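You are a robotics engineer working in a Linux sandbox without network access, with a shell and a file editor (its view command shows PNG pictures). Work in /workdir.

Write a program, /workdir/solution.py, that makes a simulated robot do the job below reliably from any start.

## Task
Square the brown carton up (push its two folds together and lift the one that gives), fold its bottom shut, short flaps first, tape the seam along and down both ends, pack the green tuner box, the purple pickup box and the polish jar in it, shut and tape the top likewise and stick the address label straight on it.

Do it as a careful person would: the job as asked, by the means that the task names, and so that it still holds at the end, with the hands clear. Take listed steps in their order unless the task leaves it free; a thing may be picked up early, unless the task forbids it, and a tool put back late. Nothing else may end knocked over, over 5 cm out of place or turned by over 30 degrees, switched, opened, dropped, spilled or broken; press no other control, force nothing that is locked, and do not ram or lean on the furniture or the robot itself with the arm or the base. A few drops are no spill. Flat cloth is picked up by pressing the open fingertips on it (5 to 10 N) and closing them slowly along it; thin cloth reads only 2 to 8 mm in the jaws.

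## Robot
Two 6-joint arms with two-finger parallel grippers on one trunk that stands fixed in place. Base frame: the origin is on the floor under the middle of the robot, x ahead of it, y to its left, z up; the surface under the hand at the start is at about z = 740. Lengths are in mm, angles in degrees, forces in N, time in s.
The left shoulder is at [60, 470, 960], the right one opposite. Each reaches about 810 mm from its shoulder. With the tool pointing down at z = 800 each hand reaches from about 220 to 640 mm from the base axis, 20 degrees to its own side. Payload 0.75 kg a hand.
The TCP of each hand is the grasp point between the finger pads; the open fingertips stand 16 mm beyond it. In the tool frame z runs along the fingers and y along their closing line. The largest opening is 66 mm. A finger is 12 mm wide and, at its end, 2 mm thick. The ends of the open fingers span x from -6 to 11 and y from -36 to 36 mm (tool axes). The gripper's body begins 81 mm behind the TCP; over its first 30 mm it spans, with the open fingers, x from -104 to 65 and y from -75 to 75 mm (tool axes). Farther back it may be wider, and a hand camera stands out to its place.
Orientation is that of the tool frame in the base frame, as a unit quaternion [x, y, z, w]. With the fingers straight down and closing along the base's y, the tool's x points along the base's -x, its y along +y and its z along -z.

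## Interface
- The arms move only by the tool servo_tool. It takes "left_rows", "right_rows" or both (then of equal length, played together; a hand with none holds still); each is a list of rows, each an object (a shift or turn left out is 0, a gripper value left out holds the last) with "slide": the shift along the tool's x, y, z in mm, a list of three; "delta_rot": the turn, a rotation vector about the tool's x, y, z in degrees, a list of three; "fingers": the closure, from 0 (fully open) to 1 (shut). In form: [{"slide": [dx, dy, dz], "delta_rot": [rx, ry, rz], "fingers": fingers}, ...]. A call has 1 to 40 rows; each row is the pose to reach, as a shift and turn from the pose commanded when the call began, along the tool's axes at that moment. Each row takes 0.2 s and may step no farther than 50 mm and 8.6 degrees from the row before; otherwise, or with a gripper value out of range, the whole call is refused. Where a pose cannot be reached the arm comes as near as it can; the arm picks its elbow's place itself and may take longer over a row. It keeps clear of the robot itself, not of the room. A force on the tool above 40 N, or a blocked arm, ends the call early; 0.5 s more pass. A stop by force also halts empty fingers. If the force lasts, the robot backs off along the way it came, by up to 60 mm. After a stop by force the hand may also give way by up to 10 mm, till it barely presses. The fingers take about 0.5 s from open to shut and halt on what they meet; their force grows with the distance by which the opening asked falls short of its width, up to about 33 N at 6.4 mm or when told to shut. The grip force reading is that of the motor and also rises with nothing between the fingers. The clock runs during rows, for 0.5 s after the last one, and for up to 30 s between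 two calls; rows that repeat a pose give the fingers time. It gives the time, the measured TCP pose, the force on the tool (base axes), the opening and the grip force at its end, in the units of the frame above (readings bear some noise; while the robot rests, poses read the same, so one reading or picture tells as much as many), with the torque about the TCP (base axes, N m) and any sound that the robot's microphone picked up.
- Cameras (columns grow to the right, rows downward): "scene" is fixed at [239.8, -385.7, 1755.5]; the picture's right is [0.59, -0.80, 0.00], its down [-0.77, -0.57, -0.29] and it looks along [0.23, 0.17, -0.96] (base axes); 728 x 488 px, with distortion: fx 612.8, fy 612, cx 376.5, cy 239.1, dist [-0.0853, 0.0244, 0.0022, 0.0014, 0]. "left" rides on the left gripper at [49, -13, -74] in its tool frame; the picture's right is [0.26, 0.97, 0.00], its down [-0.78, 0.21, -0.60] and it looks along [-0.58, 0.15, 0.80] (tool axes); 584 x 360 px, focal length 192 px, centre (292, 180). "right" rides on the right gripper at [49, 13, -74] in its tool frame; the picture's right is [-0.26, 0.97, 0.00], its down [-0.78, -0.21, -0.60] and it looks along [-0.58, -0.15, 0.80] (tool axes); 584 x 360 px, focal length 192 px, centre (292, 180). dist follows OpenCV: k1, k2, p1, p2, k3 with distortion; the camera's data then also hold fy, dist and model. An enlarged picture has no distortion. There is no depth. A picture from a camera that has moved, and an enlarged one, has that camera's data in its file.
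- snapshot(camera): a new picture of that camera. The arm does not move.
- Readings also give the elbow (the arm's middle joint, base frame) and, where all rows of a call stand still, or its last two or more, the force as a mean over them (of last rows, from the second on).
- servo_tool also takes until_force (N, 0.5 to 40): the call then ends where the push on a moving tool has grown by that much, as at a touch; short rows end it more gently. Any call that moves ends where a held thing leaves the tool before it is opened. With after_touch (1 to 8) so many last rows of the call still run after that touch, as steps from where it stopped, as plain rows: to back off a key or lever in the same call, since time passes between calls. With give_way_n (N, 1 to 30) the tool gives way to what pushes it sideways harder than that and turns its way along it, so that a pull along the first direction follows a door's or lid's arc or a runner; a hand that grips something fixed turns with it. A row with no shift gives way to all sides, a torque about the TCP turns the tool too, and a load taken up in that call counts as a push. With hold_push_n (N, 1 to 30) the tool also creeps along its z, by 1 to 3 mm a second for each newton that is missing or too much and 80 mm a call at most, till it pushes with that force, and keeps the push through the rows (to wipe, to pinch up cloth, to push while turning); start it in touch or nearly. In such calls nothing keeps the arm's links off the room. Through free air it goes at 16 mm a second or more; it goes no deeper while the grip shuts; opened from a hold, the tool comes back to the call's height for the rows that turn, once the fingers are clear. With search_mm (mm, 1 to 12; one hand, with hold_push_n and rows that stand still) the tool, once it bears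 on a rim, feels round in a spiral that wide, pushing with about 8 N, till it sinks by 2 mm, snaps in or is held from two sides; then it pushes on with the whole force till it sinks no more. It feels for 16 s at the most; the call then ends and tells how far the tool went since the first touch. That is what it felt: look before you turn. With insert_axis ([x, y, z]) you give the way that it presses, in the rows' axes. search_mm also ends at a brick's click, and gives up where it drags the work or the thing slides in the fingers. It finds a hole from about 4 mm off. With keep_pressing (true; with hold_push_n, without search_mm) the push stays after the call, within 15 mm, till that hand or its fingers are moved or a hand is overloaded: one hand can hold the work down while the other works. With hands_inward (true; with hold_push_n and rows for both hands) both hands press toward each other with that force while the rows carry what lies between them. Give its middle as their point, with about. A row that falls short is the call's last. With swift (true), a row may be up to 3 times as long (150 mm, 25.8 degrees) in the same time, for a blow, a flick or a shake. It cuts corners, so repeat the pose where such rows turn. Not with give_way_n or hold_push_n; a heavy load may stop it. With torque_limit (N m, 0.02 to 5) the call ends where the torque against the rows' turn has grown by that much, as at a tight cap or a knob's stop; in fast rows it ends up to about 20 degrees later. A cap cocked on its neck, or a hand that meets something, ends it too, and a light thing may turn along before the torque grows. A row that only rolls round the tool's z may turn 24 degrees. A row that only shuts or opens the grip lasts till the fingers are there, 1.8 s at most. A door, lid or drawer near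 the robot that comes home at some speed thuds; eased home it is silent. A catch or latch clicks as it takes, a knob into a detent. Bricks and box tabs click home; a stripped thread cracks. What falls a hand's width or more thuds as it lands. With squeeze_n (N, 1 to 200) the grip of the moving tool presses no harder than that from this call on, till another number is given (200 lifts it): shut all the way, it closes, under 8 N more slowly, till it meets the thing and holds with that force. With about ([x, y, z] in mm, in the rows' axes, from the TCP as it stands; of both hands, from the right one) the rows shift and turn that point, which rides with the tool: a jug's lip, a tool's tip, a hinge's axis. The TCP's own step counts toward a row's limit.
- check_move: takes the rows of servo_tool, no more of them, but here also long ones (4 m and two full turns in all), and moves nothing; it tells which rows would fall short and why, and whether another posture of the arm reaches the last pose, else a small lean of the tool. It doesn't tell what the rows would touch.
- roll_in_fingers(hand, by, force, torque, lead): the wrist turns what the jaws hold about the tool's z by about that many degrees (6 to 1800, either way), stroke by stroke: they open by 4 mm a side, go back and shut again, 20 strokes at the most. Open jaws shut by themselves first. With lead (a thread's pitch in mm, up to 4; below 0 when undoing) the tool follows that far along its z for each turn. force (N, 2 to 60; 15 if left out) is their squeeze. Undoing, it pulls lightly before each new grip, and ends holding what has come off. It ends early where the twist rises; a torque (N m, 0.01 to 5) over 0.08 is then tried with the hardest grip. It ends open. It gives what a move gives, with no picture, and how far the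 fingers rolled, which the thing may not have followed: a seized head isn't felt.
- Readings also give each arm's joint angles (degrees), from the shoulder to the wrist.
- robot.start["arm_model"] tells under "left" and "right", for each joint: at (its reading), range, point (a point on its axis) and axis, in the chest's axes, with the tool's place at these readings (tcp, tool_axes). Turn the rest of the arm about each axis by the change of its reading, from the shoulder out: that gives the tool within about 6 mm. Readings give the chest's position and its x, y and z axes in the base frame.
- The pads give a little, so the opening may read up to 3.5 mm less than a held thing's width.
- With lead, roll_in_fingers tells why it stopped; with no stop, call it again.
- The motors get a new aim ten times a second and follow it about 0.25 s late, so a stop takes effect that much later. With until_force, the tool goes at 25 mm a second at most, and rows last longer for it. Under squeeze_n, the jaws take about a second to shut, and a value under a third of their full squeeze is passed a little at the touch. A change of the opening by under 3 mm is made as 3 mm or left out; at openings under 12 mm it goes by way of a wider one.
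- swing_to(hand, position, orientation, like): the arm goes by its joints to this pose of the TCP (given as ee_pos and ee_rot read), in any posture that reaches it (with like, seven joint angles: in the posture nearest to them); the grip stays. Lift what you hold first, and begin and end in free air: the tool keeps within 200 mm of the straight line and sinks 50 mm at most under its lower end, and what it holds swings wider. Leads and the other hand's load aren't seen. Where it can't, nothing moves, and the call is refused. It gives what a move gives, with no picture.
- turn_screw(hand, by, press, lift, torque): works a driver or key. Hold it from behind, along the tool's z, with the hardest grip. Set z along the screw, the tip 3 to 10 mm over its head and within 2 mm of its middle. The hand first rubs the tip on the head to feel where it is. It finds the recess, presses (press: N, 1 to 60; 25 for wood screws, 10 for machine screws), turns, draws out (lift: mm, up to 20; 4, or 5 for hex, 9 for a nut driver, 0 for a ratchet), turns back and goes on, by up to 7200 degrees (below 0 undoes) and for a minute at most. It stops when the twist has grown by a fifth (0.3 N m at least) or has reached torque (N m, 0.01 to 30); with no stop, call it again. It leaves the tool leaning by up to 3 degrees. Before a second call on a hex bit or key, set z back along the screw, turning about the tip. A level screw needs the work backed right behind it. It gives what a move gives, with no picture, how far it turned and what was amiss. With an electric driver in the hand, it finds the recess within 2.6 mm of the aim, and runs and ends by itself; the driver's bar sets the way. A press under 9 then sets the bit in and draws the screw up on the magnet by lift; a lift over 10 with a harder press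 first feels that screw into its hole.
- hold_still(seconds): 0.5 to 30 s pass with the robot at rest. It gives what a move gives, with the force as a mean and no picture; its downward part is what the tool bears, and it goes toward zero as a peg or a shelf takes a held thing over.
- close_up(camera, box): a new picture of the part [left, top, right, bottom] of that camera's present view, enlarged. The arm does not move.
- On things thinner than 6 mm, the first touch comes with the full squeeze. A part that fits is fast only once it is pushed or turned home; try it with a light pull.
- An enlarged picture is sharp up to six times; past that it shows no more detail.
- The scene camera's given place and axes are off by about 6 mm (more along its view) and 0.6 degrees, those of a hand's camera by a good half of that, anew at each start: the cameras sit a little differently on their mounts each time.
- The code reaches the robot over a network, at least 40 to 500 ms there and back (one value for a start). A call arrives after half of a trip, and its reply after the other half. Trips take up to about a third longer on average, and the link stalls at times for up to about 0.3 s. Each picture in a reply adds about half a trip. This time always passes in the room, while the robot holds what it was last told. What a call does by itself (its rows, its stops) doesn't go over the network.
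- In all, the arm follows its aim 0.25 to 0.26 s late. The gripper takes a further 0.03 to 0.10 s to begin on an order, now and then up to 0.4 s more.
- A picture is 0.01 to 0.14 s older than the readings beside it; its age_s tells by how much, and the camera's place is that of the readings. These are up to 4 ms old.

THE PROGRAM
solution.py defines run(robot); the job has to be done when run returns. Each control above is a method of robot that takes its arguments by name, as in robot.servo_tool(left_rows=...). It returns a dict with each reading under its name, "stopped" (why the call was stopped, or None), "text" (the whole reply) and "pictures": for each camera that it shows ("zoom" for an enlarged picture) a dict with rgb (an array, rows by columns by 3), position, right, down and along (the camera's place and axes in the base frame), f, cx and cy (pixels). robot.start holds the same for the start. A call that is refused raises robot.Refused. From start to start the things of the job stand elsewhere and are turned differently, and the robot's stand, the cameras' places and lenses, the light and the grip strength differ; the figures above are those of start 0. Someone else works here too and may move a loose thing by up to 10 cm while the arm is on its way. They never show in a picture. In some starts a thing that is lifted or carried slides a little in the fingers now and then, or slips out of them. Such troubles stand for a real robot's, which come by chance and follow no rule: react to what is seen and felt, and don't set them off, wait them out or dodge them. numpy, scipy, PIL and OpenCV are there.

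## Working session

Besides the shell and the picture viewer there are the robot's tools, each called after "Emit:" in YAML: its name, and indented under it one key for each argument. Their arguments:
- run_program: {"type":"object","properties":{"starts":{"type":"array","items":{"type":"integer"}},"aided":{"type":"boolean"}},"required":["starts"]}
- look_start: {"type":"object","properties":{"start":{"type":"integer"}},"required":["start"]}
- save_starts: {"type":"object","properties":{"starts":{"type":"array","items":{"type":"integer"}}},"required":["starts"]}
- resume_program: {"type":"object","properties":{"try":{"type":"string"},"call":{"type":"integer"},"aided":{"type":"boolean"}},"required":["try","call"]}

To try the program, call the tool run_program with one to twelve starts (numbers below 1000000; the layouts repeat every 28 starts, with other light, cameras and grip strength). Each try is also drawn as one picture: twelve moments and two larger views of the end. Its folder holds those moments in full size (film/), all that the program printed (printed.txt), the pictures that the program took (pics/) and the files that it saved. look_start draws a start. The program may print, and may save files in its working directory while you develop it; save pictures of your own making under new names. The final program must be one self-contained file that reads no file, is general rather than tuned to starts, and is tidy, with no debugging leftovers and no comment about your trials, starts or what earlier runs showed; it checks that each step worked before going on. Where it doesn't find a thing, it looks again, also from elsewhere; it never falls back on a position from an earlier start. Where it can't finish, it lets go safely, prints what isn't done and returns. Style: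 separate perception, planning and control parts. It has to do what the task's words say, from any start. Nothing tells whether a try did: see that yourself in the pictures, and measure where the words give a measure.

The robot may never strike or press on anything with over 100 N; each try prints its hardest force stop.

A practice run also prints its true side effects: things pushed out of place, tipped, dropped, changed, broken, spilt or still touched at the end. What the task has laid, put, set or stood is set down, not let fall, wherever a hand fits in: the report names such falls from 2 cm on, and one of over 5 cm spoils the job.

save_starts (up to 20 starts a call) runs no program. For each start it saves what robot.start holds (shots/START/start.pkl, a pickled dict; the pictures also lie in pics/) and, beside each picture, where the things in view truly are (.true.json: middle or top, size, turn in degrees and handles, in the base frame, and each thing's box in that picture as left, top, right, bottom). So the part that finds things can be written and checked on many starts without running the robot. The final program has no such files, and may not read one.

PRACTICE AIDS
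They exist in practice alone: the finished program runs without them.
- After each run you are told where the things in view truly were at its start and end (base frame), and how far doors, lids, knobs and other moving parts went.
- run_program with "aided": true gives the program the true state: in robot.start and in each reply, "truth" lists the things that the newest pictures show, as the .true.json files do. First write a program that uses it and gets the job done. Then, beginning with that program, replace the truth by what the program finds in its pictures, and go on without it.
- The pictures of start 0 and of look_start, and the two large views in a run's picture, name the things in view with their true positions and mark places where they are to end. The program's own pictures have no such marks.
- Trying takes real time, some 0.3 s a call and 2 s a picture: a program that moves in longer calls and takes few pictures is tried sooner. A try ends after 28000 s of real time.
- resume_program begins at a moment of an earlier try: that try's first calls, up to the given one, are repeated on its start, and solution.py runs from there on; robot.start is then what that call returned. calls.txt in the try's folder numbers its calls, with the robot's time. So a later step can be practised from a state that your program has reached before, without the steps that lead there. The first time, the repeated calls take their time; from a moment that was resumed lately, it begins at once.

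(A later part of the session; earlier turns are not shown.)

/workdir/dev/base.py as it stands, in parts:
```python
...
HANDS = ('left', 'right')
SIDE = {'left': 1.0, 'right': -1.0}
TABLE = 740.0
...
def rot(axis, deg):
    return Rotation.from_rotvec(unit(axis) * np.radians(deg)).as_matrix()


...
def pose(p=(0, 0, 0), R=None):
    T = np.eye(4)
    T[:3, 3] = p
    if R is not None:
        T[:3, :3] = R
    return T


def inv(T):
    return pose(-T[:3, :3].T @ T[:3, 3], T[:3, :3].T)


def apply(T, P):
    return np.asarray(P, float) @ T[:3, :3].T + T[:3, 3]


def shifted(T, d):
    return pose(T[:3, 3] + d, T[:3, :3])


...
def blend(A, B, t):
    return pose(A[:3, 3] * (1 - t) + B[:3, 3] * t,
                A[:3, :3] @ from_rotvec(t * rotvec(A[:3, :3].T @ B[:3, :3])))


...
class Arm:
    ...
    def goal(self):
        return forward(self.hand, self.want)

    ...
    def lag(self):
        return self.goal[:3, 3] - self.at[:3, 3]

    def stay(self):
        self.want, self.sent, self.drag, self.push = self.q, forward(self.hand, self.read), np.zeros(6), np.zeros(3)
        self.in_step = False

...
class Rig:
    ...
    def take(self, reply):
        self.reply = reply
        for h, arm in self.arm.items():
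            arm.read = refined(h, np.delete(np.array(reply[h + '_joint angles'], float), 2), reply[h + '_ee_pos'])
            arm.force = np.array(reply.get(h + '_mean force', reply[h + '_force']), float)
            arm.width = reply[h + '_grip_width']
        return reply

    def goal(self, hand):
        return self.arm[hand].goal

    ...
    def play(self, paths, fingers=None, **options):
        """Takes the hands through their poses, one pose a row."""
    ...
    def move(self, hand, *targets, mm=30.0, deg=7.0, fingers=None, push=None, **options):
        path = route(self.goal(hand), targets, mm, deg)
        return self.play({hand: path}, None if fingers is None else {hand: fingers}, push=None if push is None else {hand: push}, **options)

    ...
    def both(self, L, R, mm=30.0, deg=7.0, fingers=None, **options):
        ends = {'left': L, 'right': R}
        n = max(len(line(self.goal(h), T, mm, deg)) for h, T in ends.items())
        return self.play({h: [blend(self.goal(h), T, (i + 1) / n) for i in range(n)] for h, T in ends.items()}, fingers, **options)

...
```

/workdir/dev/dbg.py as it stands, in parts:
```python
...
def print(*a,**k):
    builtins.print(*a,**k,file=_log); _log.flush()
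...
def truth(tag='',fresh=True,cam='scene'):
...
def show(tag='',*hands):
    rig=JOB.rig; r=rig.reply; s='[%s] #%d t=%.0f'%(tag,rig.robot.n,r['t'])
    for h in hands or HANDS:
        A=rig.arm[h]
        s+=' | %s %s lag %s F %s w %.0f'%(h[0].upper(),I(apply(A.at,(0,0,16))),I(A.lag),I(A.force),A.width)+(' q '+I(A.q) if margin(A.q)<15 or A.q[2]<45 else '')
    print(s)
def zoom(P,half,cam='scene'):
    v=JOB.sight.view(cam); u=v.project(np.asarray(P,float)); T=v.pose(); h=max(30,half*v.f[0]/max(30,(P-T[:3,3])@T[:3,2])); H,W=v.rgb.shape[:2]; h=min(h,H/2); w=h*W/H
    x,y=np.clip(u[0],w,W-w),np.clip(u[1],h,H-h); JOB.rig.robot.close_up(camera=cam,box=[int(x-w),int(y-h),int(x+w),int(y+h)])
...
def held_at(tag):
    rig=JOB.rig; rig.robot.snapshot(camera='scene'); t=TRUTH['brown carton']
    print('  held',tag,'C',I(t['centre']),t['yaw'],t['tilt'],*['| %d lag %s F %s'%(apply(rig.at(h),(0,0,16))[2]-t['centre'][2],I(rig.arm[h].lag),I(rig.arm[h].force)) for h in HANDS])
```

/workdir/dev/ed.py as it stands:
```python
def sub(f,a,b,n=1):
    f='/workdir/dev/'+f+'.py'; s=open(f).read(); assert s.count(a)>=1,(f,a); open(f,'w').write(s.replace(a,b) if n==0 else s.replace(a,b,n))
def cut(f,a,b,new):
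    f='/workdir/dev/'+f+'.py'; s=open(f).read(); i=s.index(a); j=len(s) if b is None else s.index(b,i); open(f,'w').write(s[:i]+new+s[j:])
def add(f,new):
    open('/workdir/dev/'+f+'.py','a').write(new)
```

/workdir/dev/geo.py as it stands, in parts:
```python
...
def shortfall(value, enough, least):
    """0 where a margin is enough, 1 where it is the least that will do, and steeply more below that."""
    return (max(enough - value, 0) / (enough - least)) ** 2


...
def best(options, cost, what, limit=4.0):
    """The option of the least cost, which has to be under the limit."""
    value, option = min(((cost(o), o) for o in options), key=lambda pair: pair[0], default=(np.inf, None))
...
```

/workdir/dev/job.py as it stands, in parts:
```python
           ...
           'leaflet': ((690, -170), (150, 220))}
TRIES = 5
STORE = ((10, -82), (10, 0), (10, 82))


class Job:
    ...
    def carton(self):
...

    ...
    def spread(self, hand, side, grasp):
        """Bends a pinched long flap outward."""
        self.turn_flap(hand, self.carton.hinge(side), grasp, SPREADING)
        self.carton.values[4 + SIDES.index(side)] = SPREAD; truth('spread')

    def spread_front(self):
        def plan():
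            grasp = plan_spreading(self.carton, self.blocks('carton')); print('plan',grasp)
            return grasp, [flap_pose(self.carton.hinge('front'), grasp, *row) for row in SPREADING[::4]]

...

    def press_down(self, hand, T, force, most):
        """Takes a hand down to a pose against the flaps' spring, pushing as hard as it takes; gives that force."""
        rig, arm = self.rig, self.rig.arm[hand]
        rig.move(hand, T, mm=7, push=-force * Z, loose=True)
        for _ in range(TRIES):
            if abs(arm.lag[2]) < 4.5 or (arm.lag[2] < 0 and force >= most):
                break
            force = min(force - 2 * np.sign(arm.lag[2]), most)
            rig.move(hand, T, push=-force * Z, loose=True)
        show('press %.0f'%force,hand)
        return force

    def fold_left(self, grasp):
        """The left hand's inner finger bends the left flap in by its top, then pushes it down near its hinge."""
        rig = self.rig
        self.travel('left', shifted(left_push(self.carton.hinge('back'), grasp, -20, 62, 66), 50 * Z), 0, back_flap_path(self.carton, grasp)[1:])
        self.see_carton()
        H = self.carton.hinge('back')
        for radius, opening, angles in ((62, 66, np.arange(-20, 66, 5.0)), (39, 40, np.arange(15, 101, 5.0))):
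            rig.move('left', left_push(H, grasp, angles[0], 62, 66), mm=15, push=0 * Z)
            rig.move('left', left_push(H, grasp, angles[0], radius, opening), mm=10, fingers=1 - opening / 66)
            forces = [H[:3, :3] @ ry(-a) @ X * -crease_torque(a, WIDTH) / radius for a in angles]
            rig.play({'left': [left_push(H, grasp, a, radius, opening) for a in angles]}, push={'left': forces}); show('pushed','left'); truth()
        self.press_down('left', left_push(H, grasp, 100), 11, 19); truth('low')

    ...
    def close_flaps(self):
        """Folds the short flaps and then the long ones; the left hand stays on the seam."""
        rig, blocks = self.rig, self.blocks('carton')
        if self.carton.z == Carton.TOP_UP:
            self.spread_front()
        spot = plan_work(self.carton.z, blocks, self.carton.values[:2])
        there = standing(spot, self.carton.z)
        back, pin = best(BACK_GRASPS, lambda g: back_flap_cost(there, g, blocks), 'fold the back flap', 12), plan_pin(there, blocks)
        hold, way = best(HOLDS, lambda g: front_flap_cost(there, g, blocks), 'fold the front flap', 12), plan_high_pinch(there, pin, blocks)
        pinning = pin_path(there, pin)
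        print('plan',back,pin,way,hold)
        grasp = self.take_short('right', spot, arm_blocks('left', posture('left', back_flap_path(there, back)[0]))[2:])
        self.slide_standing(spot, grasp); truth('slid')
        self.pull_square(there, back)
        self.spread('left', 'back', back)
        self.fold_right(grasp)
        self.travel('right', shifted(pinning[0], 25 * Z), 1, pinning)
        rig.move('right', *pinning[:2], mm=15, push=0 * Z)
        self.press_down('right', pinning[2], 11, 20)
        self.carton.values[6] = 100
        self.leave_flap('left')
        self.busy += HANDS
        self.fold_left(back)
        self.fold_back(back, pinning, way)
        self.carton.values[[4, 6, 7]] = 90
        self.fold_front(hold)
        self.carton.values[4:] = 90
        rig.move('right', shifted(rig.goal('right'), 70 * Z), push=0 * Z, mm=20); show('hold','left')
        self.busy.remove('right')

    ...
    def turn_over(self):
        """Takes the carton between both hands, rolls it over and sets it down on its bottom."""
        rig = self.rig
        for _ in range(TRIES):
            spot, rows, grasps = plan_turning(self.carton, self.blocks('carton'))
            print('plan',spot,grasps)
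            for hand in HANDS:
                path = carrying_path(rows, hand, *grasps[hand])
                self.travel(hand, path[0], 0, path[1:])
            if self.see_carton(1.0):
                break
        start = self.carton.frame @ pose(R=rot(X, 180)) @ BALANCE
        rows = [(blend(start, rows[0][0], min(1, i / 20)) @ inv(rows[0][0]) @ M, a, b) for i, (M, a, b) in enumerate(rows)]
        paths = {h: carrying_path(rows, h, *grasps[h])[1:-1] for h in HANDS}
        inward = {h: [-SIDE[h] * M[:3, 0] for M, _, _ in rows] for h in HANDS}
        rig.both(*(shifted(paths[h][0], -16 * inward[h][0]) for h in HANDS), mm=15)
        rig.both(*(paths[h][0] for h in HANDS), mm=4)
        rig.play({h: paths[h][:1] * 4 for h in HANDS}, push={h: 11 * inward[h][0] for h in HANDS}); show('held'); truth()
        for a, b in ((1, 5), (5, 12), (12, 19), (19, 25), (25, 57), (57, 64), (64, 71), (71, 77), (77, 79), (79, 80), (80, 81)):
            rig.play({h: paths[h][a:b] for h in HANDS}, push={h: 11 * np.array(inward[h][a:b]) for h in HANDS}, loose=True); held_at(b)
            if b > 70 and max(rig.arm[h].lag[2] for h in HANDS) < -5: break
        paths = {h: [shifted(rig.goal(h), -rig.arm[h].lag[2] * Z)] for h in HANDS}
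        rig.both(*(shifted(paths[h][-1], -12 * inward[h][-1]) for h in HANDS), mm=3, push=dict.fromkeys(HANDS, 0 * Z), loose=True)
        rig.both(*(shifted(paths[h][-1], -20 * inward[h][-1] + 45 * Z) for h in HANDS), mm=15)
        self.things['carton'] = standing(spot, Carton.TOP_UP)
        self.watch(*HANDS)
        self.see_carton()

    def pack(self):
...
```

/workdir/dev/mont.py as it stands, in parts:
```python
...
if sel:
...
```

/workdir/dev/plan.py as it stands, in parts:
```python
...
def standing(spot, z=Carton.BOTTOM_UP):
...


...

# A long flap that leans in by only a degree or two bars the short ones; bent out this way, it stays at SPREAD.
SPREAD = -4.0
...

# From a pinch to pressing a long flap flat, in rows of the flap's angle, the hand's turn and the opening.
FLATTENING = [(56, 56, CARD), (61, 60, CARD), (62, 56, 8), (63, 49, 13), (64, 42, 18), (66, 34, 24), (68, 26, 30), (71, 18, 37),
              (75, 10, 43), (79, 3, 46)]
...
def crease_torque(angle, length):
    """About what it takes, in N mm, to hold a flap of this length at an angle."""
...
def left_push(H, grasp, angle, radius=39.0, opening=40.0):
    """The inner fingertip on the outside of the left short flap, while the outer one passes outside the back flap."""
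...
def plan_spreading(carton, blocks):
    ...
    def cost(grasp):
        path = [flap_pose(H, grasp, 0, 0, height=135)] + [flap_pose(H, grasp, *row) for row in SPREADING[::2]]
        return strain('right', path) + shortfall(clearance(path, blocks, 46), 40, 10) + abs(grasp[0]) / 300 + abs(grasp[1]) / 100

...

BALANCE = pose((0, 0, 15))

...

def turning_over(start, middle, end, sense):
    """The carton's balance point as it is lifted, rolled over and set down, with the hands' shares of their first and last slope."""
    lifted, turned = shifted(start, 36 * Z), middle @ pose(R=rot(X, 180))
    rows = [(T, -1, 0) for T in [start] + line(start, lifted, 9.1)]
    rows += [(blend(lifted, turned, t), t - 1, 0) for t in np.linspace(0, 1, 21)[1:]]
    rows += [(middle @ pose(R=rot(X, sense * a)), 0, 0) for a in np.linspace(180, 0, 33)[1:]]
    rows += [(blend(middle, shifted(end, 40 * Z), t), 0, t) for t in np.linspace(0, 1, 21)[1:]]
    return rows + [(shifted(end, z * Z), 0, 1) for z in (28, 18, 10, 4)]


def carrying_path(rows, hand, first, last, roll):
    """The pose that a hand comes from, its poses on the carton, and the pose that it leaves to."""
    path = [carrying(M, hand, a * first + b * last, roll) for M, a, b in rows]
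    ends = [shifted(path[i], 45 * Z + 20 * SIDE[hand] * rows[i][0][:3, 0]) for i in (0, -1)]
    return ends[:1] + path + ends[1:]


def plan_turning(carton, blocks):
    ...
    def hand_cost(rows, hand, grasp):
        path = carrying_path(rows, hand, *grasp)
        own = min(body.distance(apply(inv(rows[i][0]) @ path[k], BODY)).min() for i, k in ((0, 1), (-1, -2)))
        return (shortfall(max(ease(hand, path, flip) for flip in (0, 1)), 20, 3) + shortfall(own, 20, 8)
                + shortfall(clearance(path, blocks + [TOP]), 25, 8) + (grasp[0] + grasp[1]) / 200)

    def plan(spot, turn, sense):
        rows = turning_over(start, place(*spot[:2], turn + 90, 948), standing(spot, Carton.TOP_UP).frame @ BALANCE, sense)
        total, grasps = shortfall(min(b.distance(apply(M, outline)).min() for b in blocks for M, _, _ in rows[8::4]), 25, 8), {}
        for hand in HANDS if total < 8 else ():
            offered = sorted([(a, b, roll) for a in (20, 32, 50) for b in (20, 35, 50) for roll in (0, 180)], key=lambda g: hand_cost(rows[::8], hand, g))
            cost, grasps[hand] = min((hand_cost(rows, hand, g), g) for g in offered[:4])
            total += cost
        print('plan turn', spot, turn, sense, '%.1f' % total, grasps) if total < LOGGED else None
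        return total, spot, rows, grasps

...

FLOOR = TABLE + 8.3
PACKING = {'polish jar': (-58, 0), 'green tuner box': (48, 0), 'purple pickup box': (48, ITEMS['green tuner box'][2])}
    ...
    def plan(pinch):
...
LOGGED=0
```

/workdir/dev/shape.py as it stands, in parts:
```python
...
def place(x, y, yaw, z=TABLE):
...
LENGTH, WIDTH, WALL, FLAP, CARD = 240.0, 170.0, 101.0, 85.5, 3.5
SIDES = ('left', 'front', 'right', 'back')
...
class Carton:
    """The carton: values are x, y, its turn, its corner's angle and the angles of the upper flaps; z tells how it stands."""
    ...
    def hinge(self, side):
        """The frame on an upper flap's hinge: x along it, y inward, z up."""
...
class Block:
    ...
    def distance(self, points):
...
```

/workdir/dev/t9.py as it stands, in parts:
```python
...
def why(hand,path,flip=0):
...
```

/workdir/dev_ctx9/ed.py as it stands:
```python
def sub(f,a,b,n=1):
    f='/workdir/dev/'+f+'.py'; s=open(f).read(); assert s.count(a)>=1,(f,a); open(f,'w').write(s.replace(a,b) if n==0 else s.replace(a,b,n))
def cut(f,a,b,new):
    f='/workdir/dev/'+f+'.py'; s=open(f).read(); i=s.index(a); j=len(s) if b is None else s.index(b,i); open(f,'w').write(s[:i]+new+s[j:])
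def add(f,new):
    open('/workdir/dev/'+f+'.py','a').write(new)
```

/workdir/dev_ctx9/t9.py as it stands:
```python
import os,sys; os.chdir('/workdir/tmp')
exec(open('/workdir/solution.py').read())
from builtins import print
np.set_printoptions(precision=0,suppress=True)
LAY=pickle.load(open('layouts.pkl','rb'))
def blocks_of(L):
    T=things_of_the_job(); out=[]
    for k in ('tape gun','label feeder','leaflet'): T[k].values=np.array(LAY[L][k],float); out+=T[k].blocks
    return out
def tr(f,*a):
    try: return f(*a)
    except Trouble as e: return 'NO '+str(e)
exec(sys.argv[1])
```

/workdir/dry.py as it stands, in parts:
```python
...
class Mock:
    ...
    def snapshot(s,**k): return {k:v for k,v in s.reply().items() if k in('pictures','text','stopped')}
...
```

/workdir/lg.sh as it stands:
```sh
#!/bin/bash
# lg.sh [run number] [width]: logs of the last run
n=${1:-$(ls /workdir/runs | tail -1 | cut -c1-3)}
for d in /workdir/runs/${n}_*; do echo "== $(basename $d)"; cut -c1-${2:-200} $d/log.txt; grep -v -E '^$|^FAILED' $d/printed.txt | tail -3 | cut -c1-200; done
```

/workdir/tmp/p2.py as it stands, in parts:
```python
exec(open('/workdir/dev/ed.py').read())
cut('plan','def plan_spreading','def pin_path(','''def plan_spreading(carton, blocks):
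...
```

View /workdir/tmp/m.jpg

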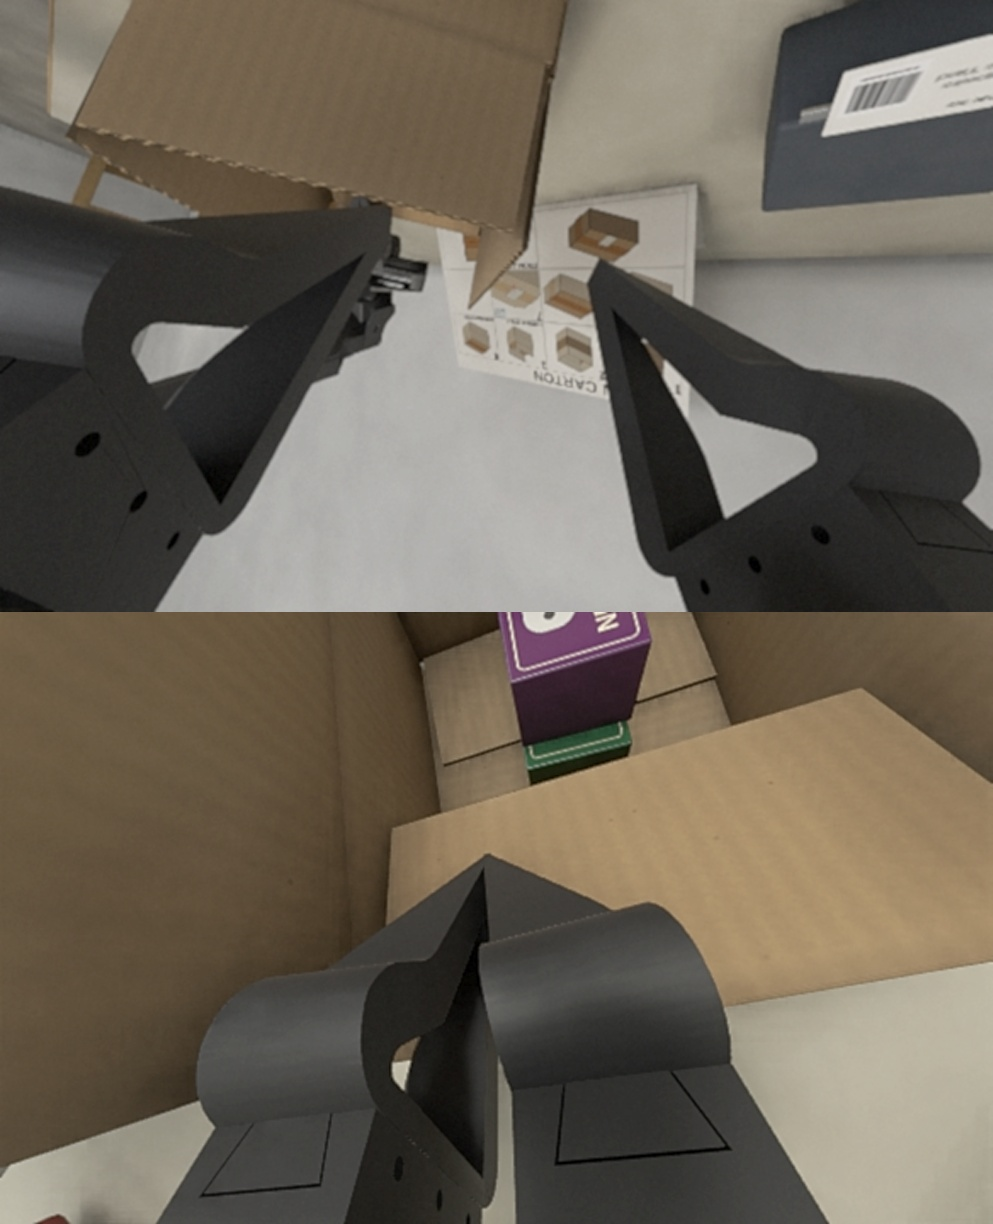

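```bash
cd /workdir; cat > dev/x.py <<'E'
def x_push(j):
    rig=j.rig; rig.take(rig.robot.start); rig.arm['left'].stay()
    j.carton.values[:]=445,-183,43,91,3,1,100,-1
    H=j.carton.hinge('back'); grasp=(90,45,180)
    for a in (-20,-10,0,5,10,15,20,30):
        rig.move('left',left_push(H,grasp,a,62,66),mm=8); show('a%d'%a,'left'); truth()
        print('      ',[(k,TRUTH[k]['now']) for k in ('left top','front top','back top','left wall')])
        if a in(0,10,20): rig.robot.snapshot(camera='left'); zoom(apply(H,(120,20,60)),90)
E
./mk.py x_push x @70_32:pack
```

```text
resume /workdir/runs/070_start32 state n 382 first call 1 2.2 s servo_tool
```

Emit:
resume_program:
  try: "070_start32"
  call: 427
  aided: true

```text
start 32: the program ran to its end; ended at 710 s after 26 calls; force stops 0; side effects: parts carton right top is still touched; picture: runs/071_start32/film.png
truly, at the start (base frame, mm): brown carton middle [445.0, -115.0, 742.0], turned -90.0 degrees; green tuner box middle [444.0, 108.0, 757.0], turned 102.0 degrees; brown carton inside top [400.0, -115.0, 828.0], turned -90.0 degrees; purple pickup box middle [332.0, 126.0, 759.0], turned 155.0 degrees; polish jar middle [353.0, 249.0, 761.0], turned -56.0 degrees; address label middle [516.0, 125.0, 815.0], turned -90.0 degrees; brown carton front bottom flap middle [351.0, -115.0, 742.0], turned to 0.0 degrees (shut 90.0, open 0.0); brown carton left bottom flap middle [355.0, -80.0, 749.0], turned to 0.0 degrees (shut 90.0, open 0.0); brown carton left wall middle [445.0, -80.0, 749.0], turned to 2.0 degrees (shut 90.0, open 0.0); brown carton back bottom flap middle [351.0, -285.0, 752.0], turned to 0.0 degrees (shut 90.0, open 0.0); brown carton back wall middle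 [445.0, -285.0, 752.0], turned to 178.0 degrees (shut 90.0, open 0.0); brown carton front top flap middle [539.0, -115.0, 742.0], turned to 0.0 degrees (shut 90.0, open 0.0); brown carton left top flap middle [535.0, -80.0, 749.0], turned to 0.0 degrees (shut 90.0, open 0.0); brown carton back top flap middle [539.0, -285.0, 752.0], turned to 0.0 degrees (shut 90.0, open 0.0); label feeder middle [576.0, 125.0, 777.0], turned -90.0 degrees; leaflet middle [784.0, -200.0, 873.0], turned -90.0 degrees
truly, at the end (base frame, mm): brown carton middle [500.0, -112.0, 792.0], turned -46.0 degrees; green tuner box middle [406.0, -143.0, 764.0], turned -47.0 degrees; brown carton inside top [438.0, -173.0, 748.0], turned -46.0 degrees; purple pickup box middle [408.0, -143.0, 800.0], turned 133.0 degrees; polish jar middle [476.0, -219.0, 768.0], turned 176.0 degrees; address label middle [516.0, 125.0, 815.0], turned -90.0 degrees; brown carton right top flap middle [495.0, -234.0, 825.0], turned to 108.4 degrees (shut 90.0, open 0.0); brown carton right wall middle [525.0, -262.0, 792.0], turned to 87.9 degrees (shut 90.0, open 0.0); brown carton left top flap middle [354.0, -88.0, 882.0], turned to -0.1 degrees (shut 90.0, open 0.0); brown carton right bottom flap middle [494.0, -232.0, 745.0], turned to 89.7 degrees (shut 90.0, open 0.0); brown carton back wall middle [380.0, -237.0, 792.0], turned to 92.0 degrees (shut 90.0, open 0.0); brown carton back top flap middle [379.0, -238.0, 886.0], turned to -1.4 degrees (shut 90.0, open 0.0); brown carton front top flap middle [501.0, -111.0, 886.0], turned to -1.7 degrees (shut 90.0, open 0.0); brown carton back bottom flap middle [410.0, -207.0, 742.0], turned to 90.0 degrees (shut 90.0, open 0.0); brown carton front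 bottom flap middle [469.0, -142.0, 742.0], turned to 90.0 degrees (shut 90.0, open 0.0); brown carton left wall middle [354.0, -88.0, 792.0], turned to 87.9 degrees (shut 90.0, open 0.0)
truly, parts that move: brown carton front bottom flap turns from 90 (shut) to 0 (open) degrees: 0 at the start, 0 to 90.2 on the way, 90 at the end; brown carton left bottom flap turns from 90 (shut) to 0 (open) degrees: 0 at the start, 0 to 90 on the way, 89.7 at the end; brown carton left wall turns from 90 (shut) to 0 (open) degrees: 2 at the start, 2 to 88 on the way, 87.9 at the end; brown carton back bottom flap turns from 90 (shut) to 0 (open) degrees: 0 at the start, 0 to 90.3 on the way, 90 at the end; brown carton back wall turns from 90 (shut) to 0 (open) degrees: 178 at the start, 92 to 178 on the way, 92 at the end; brown carton front top flap turns from 90 (shut) to 0 (open) degrees: 0 at the start, -2.5 to 4.4 on the way, -1.7 at the end; brown carton left top flap turns from 90 (shut) to 0 (open) degrees: 0 at the start, -1.2 to 2.1 on the way, -0.1 at the end; brown carton back top flap turns from 90 (shut) to 0 (open) degrees: 0 at the start, -1.9 to 2.1 on the way, -1.4 at the end
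```

```bash
cd /workdir; ./lg.sh 071 160; ls runs/071_start32/pics | tr '\n' ' '
```

```text
== 071_start32
[a-20] #383 t=702 | L 398,-23,928 lag 1,1,-28 F -1,0,4 w 66
     ~  C 500,-112,792 y-46.0 t90; wall 88; Blrfb 89,89,90,90; Tlrfb 0,108,-1,-1
       [('left top', -0.1), ('front top', -1.7), ('back top', -1.4), ('left wall', 88.0)]
[a-10] #385 t=703 | L 405,-31,932 lag 0,2,-28 F -7,10,0 w 66
     ~  C 500,-112,792 y-46.0 t90; wall 88; Blrfb 89,89,90,90; Tlrfb 0,108,-1,-1
       [('left top', -0.1), ('front top', -1.7), ('back top', -1.4), ('left wall', 88.0)]
[a0] #387 t=704 | L 412,-38,935 lag 1,1,-28 F -8,10,-2 w 66
     ~  C 500,-112,792 y-46.0 t90; wall 88; Blrfb 89,89,90,90; Tlrfb 0,108,-1,-1
       [('left top', -0.1), ('front top', -1.7), ('back top', -1.4), ('left wall', 88.0)]
[a5] #392 t=706 | L 415,-42,934 lag 1,1,-27 F -8,10,-1 w 66
     ~  C 500,-112,792 y-46.0 t90; wall 88; Blrfb 89,89,90,90; Tlrfb 0,108,-1,-1
       [('left top', -0.1), ('front top', -1.7), ('back top', -1.4), ('left wall', 88.0)]
[a10] #394 t=706 | L 418,-46,935 lag 2,1,-28 F -8,10,0 w 66
     ~  C 500,-112,792 y-46.0 t90; wall 88; Blrfb 89,89,90,90; Tlrfb 0,108,-1,-1
       [('left top', -0.1), ('front top', -1.7), ('back top', -1.4), ('left wall', 88.0)]
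[a15] #399 t=708 | L 422,-51,935 lag 2,2,-29 F -8,11,0 w 66
     ~  C 500,-112,792 y-46.0 t90; wall 88; Blrfb 89,89,90,90; Tlrfb 0,108,-1,-1
       [('left top', -0.1), ('front top', -1.7), ('back top', -1.4), ('left wall', 88.0)]
[a20] #401 t=709 | L 427,-55,934 lag 1,3,-29 F -9,11,0 w 66
     ~  C 500,-112,792 y-46.0 t90; wall 88; Blrfb 89,89,90,90; Tlrfb 0,108,-1,-1
       [('left top', -0.1), ('front top', -1.7), ('back top', -1.4), ('left wall', 88.0)]
[a30] #406 t=710 | L 434,-62,932 lag 1,2,-31 F -9,11,0 w 66
     ~  C 500,-112,792 y-46.0 t90; wall 87; Blrfb 89,89,90,90; Tlrfb 0,108,-1,-1
       [('left top', -0.1), ('front top', -1.7), ('back top', -1.4), ('left wall', 87.9)]
     ~ x_push done #408 t=710 cpu 0: C 500,-112,792 y-46.0 t90; wall 87; Blrfb 89,89,90,90; Tlrfb 0,108,-1,-1
478_scene.json 478_scene.png 480_scene.json 480_scene.png 482_scene.json 482_scene.png 484_scene.json 484_scene.png 485_left.json 485_left.png 486_scene.json 486_scene.png 487_zoom.json 487_zoom.png 489_scene.json 489_scene.png 491_scene.json 491_scene.png 492_left.json 492_left.png 493_scene.json 493_scene.png 494_zoom.json 494_zoom.png 496_scene.json 496_scene.png 498_scene.json 498_scene.png 499_left.json 499_left.png 500_scene.json 500_scene.png 501_zoom.json 501_zoom.png 503_scene.json 503_scene.png 504_scene.json 504_scene.png 
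```

```bash
cd /workdir; sed -i "s/rig.arm\['left'\].stay()/rig.arm['left'].stay(); rig.swing('left',rig.arm['left'].q)/; s/^        print('      '.*$//; s/for a in (-20,-10,0,5,10,15,20,30)/for a in (-20,-5,0,5,10,15,20,30)/" dev/x.py; ./mk.py x_push x @70_32:pack
```

```text
resume /workdir/runs/070_start32 state n 382 first call 1 2.2 s servo_tool
```

Emit:
resume_program:
  try: "070_start32"
  call: 427
  aided: true

```text
start 32: the program ran to its end; ended at 711 s after 27 calls; force stops 0; side effects: parts carton left top is still touched; parts carton right top is still touched; parts carton back top is still touched; picture: runs/072_start32/film.png
truly, at the start (base frame, mm): brown carton middle [445.0, -115.0, 742.0], turned -90.0 degrees; green tuner box middle [444.0, 108.0, 757.0], turned 102.0 degrees; brown carton inside top [400.0, -115.0, 828.0], turned -90.0 degrees; purple pickup box middle [332.0, 126.0, 759.0], turned 155.0 degrees; polish jar middle [353.0, 249.0, 761.0], turned -56.0 degrees; address label middle [516.0, 125.0, 815.0], turned -90.0 degrees; brown carton front bottom flap middle [351.0, -115.0, 742.0], turned to 0.0 degrees (shut 90.0, open 0.0); brown carton left bottom flap middle [355.0, -80.0, 749.0], turned to 0.0 degrees (shut 90.0, open 0.0); brown carton left wall middle [445.0, -80.0, 749.0], turned to 2.0 degrees (shut 90.0, open 0.0); brown carton back bottom flap middle [351.0, -285.0, 752.0], turned to 0.0 degrees (shut 90.0, open 0.0); brown carton back wall middle [445.0, -285.0, 752.0], turned to 178.0 degrees (shut 90.0, open 0.0); brown carton front top flap middle [539.0, -115.0, 742.0], turned to 0.0 degrees (shut 90.0, open 0.0); brown carton left top flap middle [535.0, -80.0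, 749.0], turned to 0.0 degrees (shut 90.0, open 0.0); brown carton back top flap middle [539.0, -285.0, 752.0], turned to 0.0 degrees (shut 90.0, open 0.0); label feeder middle [576.0, 125.0, 777.0], turned -90.0 degrees; leaflet middle [784.0, -200.0, 873.0], turned -90.0 degrees
truly, at the end (base frame, mm): brown carton middle [516.0, -126.0, 792.0], turned -48.0 degrees; green tuner box middle [421.0, -152.0, 764.0], turned -50.0 degrees; brown carton inside top [452.0, -184.0, 748.0], turned -48.0 degrees; purple pickup box middle [423.0, -152.0, 800.0], turned 130.0 degrees; polish jar middle [488.0, -232.0, 768.0], turned 173.0 degrees; address label middle [516.0, 125.0, 815.0], turned -90.0 degrees; brown carton right top flap middle [506.0, -247.0, 829.0], turned to 104.1 degrees (shut 90.0, open 0.0); brown carton left top flap middle [377.0, -99.0, 882.0], turned to 7.8 degrees (shut 90.0, open 0.0); brown carton right wall middle [534.0, -277.0, 792.0], turned to 88.0 degrees (shut 90.0, open 0.0); brown carton back wall middle [391.0, -246.0, 792.0], turned to 92.0 degrees (shut 90.0, open 0.0); brown carton back top flap middle [390.0, -246.0, 886.0], turned to -1.3 degrees (shut 90.0, open 0.0); brown carton right bottom flap middle [505.0, -246.0, 745.0], turned to 89.7 degrees (shut 90.0, open 0.0); brown carton back bottom flap middle [423.0, -217.0, 742.0], turned to 90.0 degrees (shut 90.0, open 0.0); brown carton front top flap middle [517.0, -125.0, 886.0], turned to -1.7 degrees (shut 90.0, open 0.0); brown carton left wall middle [372.0, -95.0, 792.0], turned to 88.0 degrees (shut 90.0, open 0.0); brown carton front bottom flap middle [484.0, -155.0, 742.0], turned to 90.0 degrees (shut 90.0, open 0.0)
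truly, parts that move: brown carton front bottom flap turns from 90 (shut) to 0 (open) degrees: 0 at the start, 0 to 90 on the way, 90 at the end; brown carton left bottom flap turns from 90 (shut) to 0 (open) degrees: 0 at the start, 0 to 89.7 on the way, 89.7 at the end; brown carton left wall turns from 90 (shut) to 0 (open) degrees: 2 at the start, 2 to 88 on the way, 88 at the end; brown carton back bottom flap turns from 90 (shut) to 0 (open) degrees: 0 at the start, 0 to 90 on the way, 90 at the end; brown carton back wall turns from 90 (shut) to 0 (open) degrees: 178 at the start, 92 to 178 on the way, 92 at the end; brown carton front top flap turns from 90 (shut) to 0 (open) degrees: 0 at the start, -1.7 to 0 on the way, -1.7 at the end; brown carton left top flap turns from 90 (shut) to 0 (open) degrees: 0 at the start, -0.1 to 7.8 on the way, 7.8 at the end; brown carton back top flap turns from 90 (shut) to 0 (open) degrees: 0 at the start, -1.4 to 0 on the way, -1.3 at the end
```

```bash
cd /workdir; ./lg.sh 072 160; python3 dev/mont.py runs/072_start32 2 700 zoom; cp tmp/m.jpg tmp/m1.jpg; python3 - <<'E'
import cv2,numpy as np,glob
d='/workdir/runs/072_start32/pics/'
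L=sorted(glob.glob(d+'*_left.png')); Zs=sorted(glob.glob(d+'*_zoom.png'))
im=np.vstack([np.hstack([cv2.resize(cv2.imread(a),(700,432)),cv2.resize(cv2.imread(b),(644,432))]) for a,b in zip(L,Zs)][::2])
cv2.imwrite('/workdir/tmp/m.jpg',(255*(im/255.)**0.75).astype(np.uint8))
E
```

```text
== 072_start32
[a-20] #384 t=703 | L 399,-20,902 lag 0,-2,-2 F 1,-1,4 w 66
     ~  C 500,-112,792 y-46.0 t90; wall 88; Blrfb -,89,90,90; Tlrfb 0,108,-1,-1
[a-5] #386 t=704 | L 408,-32,906 lag 1,-1,-1 F -8,11,0 w 66
     ~  C 500,-112,792 y-46.0 t90; wall 88; Blrfb -,89,90,90; Tlrfb 0,108,-1,-1
[a0] #388 t=705 | L 411,-36,907 lag 1,0,-1 F -7,9,0 w 66
     ~  C 500,-112,792 y-46.0 t90; wall 88; Blrfb -,89,90,90; Tlrfb 0,108,-1,-1
[a5] #393 t=706 | L 414,-40,907 lag 2,0,0 F -8,12,0 w 66
     ~  C 500,-112,792 y-46.0 t90; wall 88; Blrfb -,89,90,90; Tlrfb 1,108,-1,-1
[a10] #395 t=707 | L 417,-44,906 lag 3,0,0 F -9,12,1 w 66
     ~  C 500,-112,792 y-46.0 t90; wall 88; Blrfb -,89,90,90; Tlrfb 5,108,-1,-1
[a15] #400 t=708 | L 421,-48,906 lag 3,0,-1 F -10,12,0 w 66
     ~  C 504,-115,792 y-46.0 t90; wall 88; Blrfb 89,89,90,90; Tlrfb 6,107,-1,-1
[a20] #402 t=709 | L 425,-52,905 lag 2,0,-1 F -9,13,0 w 66
     ~  C 508,-119,792 y-47.0 t90; wall 88; Blrfb 89,89,90,90; Tlrfb 6,105,-1,-1
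[a30] #407 t=710 | L 432,-59,902 lag 2,-1,-2 F -11,13,1 w 66
     ~  C 516,-126,792 y-48.0 t90; wall 88; Blrfb 89,89,90,90; Tlrfb 7,104,-1,-1
     ~ x_push done #409 t=710 cpu 0: C 516,-126,792 y-48.0 t90; wall 88; Blrfb 89,89,90,90; Tlrfb 7,104,-1,-1
runs/072_start32 3
```

View /workdir/tmp/m.jpg

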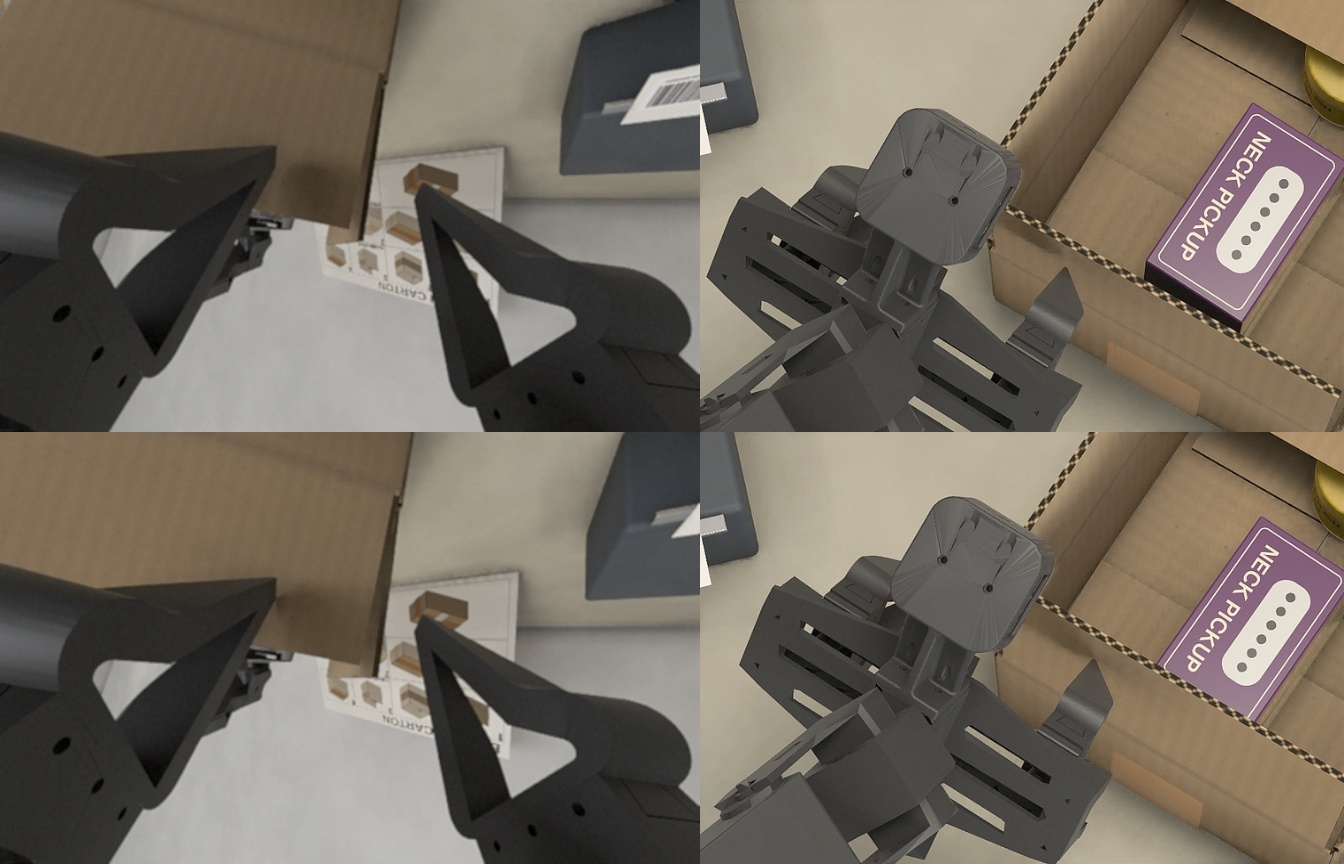

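```bash
cd /workdir; cat > tmp/p3.py <<'E'
exec(open('/workdir/dev/ed.py').read())
cut('plan','def turning_over','def carrying_path','''def turning_over(start, middle, end, sense):
    """The carton's balance point as it is slid, lifted, rolled over and lowered, with the hands' shares of their first and last slope.

    Sloping fingertips hardly grip, so they are level whenever the carton is high.
    """
    turned = middle @ pose(R=rot(X, 180))
    under = shifted(turned, (start[2, 3] - turned[2, 3]) * Z)
    rows = [(blend(start, under, t), t - 1, 0) for t in np.linspace(0, 1, 21)]
    rows += [(blend(under, turned, t), 0, 0) for t in np.linspace(0, 1, 9)[1:]]
    rows += [(middle @ pose(R=rot(X, sense * a)), 0, 0) for a in np.linspace(180, 0, 33)[1:]]
    return rows + [(blend(middle, shifted(end, 30 * Z), t), 0, t) for t in np.linspace(0, 1, 13)[1:]] + [(end, 0, 1)]


''')
cut('plan','    def plan(spot, turn, sense)','FLOOR = TABLE','''    def plan(spot, sense):
        rows = turning_over(start, place(*spot[:2], spot[2] + 90, 948), standing(spot, Carton.TOP_UP).frame @ BALANCE, sense)
        total, grasps = shortfall(min(b.distance(apply(M, outline)).min() for b in blocks for M, _, _ in rows[8::4]), 25, 8), {}
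        for hand in HANDS if total < 8 else ():
            offered = sorted([(a, b, roll) for a in (10, 30, 50) for b in (8, 14, 20) for roll in (0, 180)],
                             key=lambda g: hand_cost(rows[::8] + rows[-1:], hand, g))
            cost, grasps[hand] = min((hand_cost(rows, hand, g), g) for g in offered[:3])
            total += cost
        print('plan turn', spot, sense, '%.1f' % total, grasps, [why(h,carrying_path(rows,h,*grasps[h]),0)+' '+why(h,carrying_path(rows,h,*grasps[h]),1) for h in grasps]) if total < LOGGED else None
        return total, spot, rows, grasps

    return best([plan(spot, sense) for spot in TURNING_SPOTS for sense in (1, -1)], lambda p: p[0], 'turn the carton over', 12)[1:]


TURNING_SPOTS = [(x, y, turn) for x in (390, 430) for y in (-200, -130, -60) for turn in (0, 12, 24)]
''')
sub('plan',"(grasp[0] + grasp[1]) / 200)","grasp[0] / 200 + grasp[1] / 30)")
E
python3 tmp/p3.py; ./mk.py survey; time python3 dev/t9.py "
LOGGED=14
c=standing((425,-160,42)); c.values[4:]=90
plan_turning(c,blocks_of(4))"; sed -n '/^BODY/,/^def hand_points/p' dev/shape.py
```

```text
plan turn (390, -200, 12) 1 4.3 {'left': (10, 20, 180), 'right': (50, 14, 0)} ['st-118 J6:16', 'J2:19/46 st-294/46']
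plan turn (390, -130, 12) 1 4.1 {'left': (10, 20, 180), 'right': (50, 8, 0)} ['st-118 J6:13', 'J2:19/46 st-294/46']
plan turn (390, -60, 12) 1 4.3 {'left': (10, 20, 180), 'right': (50, 8, 0)} ['st-118 J6:10', 'J2:19/46 st-294/46']
plan turn (430, -200, 12) 1 4.2 {'left': (10, 20, 180), 'right': (50, 14, 0)} ['st-118 J2:19', 'J2:18/46 st-294/46']
plan turn (430, -200, 24) 1 5.5 {'left': (10, 20, 180), 'right': (50, 14, 0)} ['st-118 J6:2', 'J2:10/46 st-294/46']
plan turn (430, -130, 0) 1 4.2 {'left': (10, 20, 180), 'right': (50, 8, 0)} ['st-117 J2:19', 'J6:16/46 st-294/46']
plan turn (430, -130, 12) 1 4.0 {'left': (10, 20, 180), 'right': (50, 8, 0)} ['st-118 J6:19', 'J2:17/46 st-294/46']
plan turn (430, -130, 24) 1 5.3 {'left': (10, 20, 180), 'right': (50, 8, 0)} ['st-119 J6:4', 'J2:8/46 st-294/46']
plan turn (430, -60, 0) 1 6.5 {'left': (10, 20, 180), 'right': (50, 8, 0)} ['st-117 J2:23', 'J6:17/46 st-294/46']
plan turn (430, -60, 24) 1 5.4 {'left': (10, 20, 180), 'right': (30, 8, 0)} ['st-119 J6:3', 'J2:6/32 st-294/32']
BODY = np.vstack([lattice((-25, 25), (-75, -38, 0, 38, 75), (-72, -97)),
                  lattice((-104, -65), (-22, 22), (-81, -108, -135)),
                  lattice((45, 66), (-22, 22), (-66, -86)),
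                  lattice((-32, 32), (-28, 28), (-120, -160, -200, -225))])
FOREARM = lattice((-30, 30), (-30, 30), (0, 75, 150, 225, 290))


def hand_points(opening=66.0):
real	0m16.468s
user	0m16.591s
sys	0m0.056s
```

```bash
cd /workdir; cat > tmp/p4.py <<'E'
exec(open('/workdir/dev/ed.py').read())
sub('plan',"BALANCE = pose((0, 0, 15))","BALANCE = pose((0, 0, 24))")
sub('plan',"(blend(start, under, t), t - 1, 0)","(blend(start, under, t), 0.7 * t - 1, 0)")
sub('plan',"(blend(under, turned, t), 0, 0)","(blend(under, turned, t), 0.3 * t - 0.3, 0)")
sub('plan',"TURNING_SPOTS = [(x, y, turn) for x in (390, 430) for y in (-200, -130, -60) for turn in (0, 12, 24)]","TURNING_SPOTS = [(430, -200, 12), (430, -140, 12), (390, -200, 12), (390, -140, 12), (390, -250, 12), (360, -220, 12)]")
sub('plan',"for b in (8, 14, 20) for roll","for b in (12, 20) for roll")
cut('job',"        start = self.carton.frame @ pose(R=rot(X, 180)) @ BALANCE","        self.things['carton'] = standing(spot, Carton.TOP_UP)","""        start = self.carton.frame @ pose(R=rot(X, 180)) @ BALANCE
        rows = [(blend(start, rows[0][0], min(1, i / 20)) @ inv(rows[0][0]) @ M, a, b) for i, (M, a, b) in enumerate(rows)]
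        paths = {h: carrying_path(rows, h, *grasps[h])[1:-1] for h in HANDS}
        inward = {h: np.array([-SIDE[h] * M[:3, 0] for M, _, _ in rows]) for h in HANDS}
        rig.both(*(shifted(paths[h][0], -16 * inward[h][0]) for h in HANDS), mm=15)
        rig.both(*(paths[h][0] for h in HANDS), mm=4)
        rig.play({h: paths[h][:1] * 4 for h in HANDS}, push={h: SQUEEZE * inward[h][0] for h in HANDS}); show('held'); truth()
        for a, b in ((1, 21), (21, 29), (29, 61), (61, 73)):
            rig.play({h: paths[h][a:b] for h in HANDS}, push={h: SQUEEZE * inward[h][a:b] for h in HANDS}, loose=True); held_at(b)
        for height in (22, 14, 7, 1, -4):
            rig.both(*(shifted(paths[h][-1], height * Z) for h in HANDS), mm=4, loose=True); held_at(height)
            if sum(rig.arm[h].lag[2] for h in HANDS) < -12:
                break
        ends = {h: shifted(rig.goal(h), -rig.arm[h].lag[2] * Z) for h in HANDS}
        rig.both(*(shifted(ends[h], -12 * inward[h][-1]) for h in HANDS), mm=3, push=dict.fromkeys(HANDS, 0 * Z), loose=True)
        rig.both(*(shifted(ends[h], -20 * inward[h][-1] + 45 * Z) for h in HANDS), mm=15)
""")
sub('job',"TRIES = 5\n","TRIES = 5\nSQUEEZE = 13.0\n")
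cut('job',"    def press_down(self","    def fold_left",'''    def press_down(self, hand, T, force, most):
        """Takes a hand down to a pose against the flaps' spring, pushing as hard as it takes."""
        rig, arm = self.rig, self.rig.arm[hand]
        rig.move(hand, T, mm=7, push=-force * Z, loose=True)
        while arm.lag[2] < -3.5 and force < most:
            force = min(force + 1 - arm.lag[2] / 5, most)
            rig.move(hand, T, push=-force * Z, loose=True)
        show('press %.0f'%force,hand)

''')
sub('job',"self.press_down('right', pinning[2], 11, 20)\n        self.carton.values[6] = 100","self.press_down('right', shifted(pinning[2], 13 * Z), 4, 12); truth()\n        self.carton.values[6] = 82")
sub('job',"        self.fold_left(back)\n","        self.fold_left(back)\n        self.press_down('right', pinning[2], 7, 20); truth()\n")
sub('job',"X * -crease_torque(a, WIDTH) / radius","X * -0.7 * crease_torque(a, WIDTH) / radius")
sub('job',"left_push(H, grasp, 100), 11, 19)","left_push(H, grasp, 100), 7.5, 19)")
cut('plan',"# A long flap that leans in","\n# From a pinch to pressing","""# A long flap that leans in by a degree or two bars the short ones.
SPREADING = [(a, a, CARD, 62) for a in (0, -4, -7, -7, -3, 0)]
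""")
sub('job',"self.carton.values[4 + SIDES.index(side)] = SPREAD; truth('spread')","self.carton.values[4 + SIDES.index(side)] = 0; truth('spread')")
sub('job',"SPREADING[::4]","SPREADING[::2]")
E
python3 tmp/p4.py; ./mk.py survey; time python3 dev/t9.py "
LOGGED=14
for L,s in ((4,(425,-160,40)),(18,(400,-220,30)),(19,(400,-180,37))):
  c=standing(s); c.values[4:]=90
  print(L,tr(plan_turning,c,blocks_of(L))[::2])" | cut -c1-170; ./mk.py turn_over,move_to_work,pack,close_flaps,tape,label @69_32:tape
```

```text
plan turn (430, -200, 12) 1 3.7 {'left': (10, 20, 180), 'right': (30, 12, 0)} ['st-118 J2:19', 'J2:10/41 st-294/41']
plan turn (430, -140, 12) 1 2.3 {'left': (10, 20, 180), 'right': (50, 12, 0)} ['st-118 J6:20', 'J2:21/52 st-294/52']
plan turn (390, -200, 12) 1 3.0 {'left': (10, 20, 180), 'right': (30, 12, 0)} ['st-118 J6:16', 'J2:10/41 st-294/41']
plan turn (390, -140, 12) 1 2.4 {'left': (10, 20, 180), 'right': (50, 12, 0)} ['st-118 J6:15', 'J2:21/52 st-294/52']
plan turn (390, -250, 12) 1 8.3 {'left': (10, 20, 180), 'right': (50, 12, 0)} ['st-118 J6:17', 'J5:17/52 st-294/52']
plan turn (360, -220, 12) 1 4.7 {'left': (10, 20, 180), 'right': (30, 12, 0)} ['st-118 J6:12', 'J2:10/41 st-294/41']
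4 ((430, -140, 12), {'left': (10, 20, 180), 'right': (50, 12, 0)})
plan turn (430, -200, 12) 1 9.5 {'left': (30, 20, 180), 'right': (30, 12, 0)} ['st-115 w4', 'J2:20 st-294']
plan turn (430, -200, 12) -1 11.2 {'left': (50, 20, 180), 'right': (30, 20, 180)} ['w1 st-114', 'J5:21 st-294']
plan turn (430, -140, 12) 1 13.1 {} []
plan turn (430, -140, 12) -1 13.1 {} []
plan turn (390, -200, 12) 1 5.1 {'left': (10, 20, 180), 'right': (30, 12, 0)} ['st-118 J6:16', 'J6:22 st-294']
plan turn (390, -200, 12) -1 7.8 {'left': (50, 20, 180), 'right': (30, 12, 0)} ['w0 st-112', 'st-294 J5:1']
plan turn (390, -140, 12) 1 13.5 {} []
plan turn (390, -140, 12) -1 13.5 {} []
plan turn (390, -250, 12) 1 3.5 {'left': (10, 20, 180), 'right': (30, 12, 0)} ['st-118 J6:17', 'J5:17 st-294']
plan turn (390, -250, 12) -1 6.2 {'left': (50, 20, 180), 'right': (30, 20, 180)} ['w0 st-115', 'J5:17 st-294']
plan turn (360, -220, 12) 1 3.7 {'left': (10, 20, 180), 'right': (30, 12, 0)} ['st-118 J6:12', 'J6:18 st-294']
plan turn (360, -220, 12) -1 6.8 {'left': (50, 20, 180), 'right': (30, 20, 180)} ['st-4 st-115', 'J6:20 st-294']
18 ((390, -250, 12), {'left': (10, 20, 180), 'right': (30, 12, 0)})
plan turn (430, -200, 12) 1 6.7 {'left': (10, 12, 180), 'right': (30, 12, 0)} ['st-118 pl17', 'J2:19 st-294']
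plan turn (430, -140, 12) 1 7.2 {'left': (30, 20, 180), 'right': (30, 12, 0)} ['st-116 w13', 'J2:19 st-294']
plan turn (390, -200, 12) 1 3.1 {'left': (10, 20, 180), 'right': (30, 12, 0)} ['st-118 J6:16', 'J2:19 st-294']
plan turn (390, -140, 12) 1 6.4 {'left': (10, 20, 180), 'right': (30, 12, 0)} ['st-118 J6:15', 'J2:19 st-294']
plan turn (390, -250, 12) 1 6.2 {'left': (10, 20, 180), 'right': (10, 12, 0)} ['st-118 J6:17', 'J2:8/58 st-294/58']
plan turn (360, -220, 12) 1 2.6 {'left': (10, 20, 180), 'right': (30, 12, 0)} ['st-118 J6:12', 'J6:18 st-294']
19 ((360, -220, 12), {'left': (10, 20, 180), 'right': (30, 12, 0)})
resume /workdir/runs/069_start32 state n 281 first call 1 2.2 s servo_tool
real	0m14.206s
user	0m14.339s
sys	0m0.040s
```

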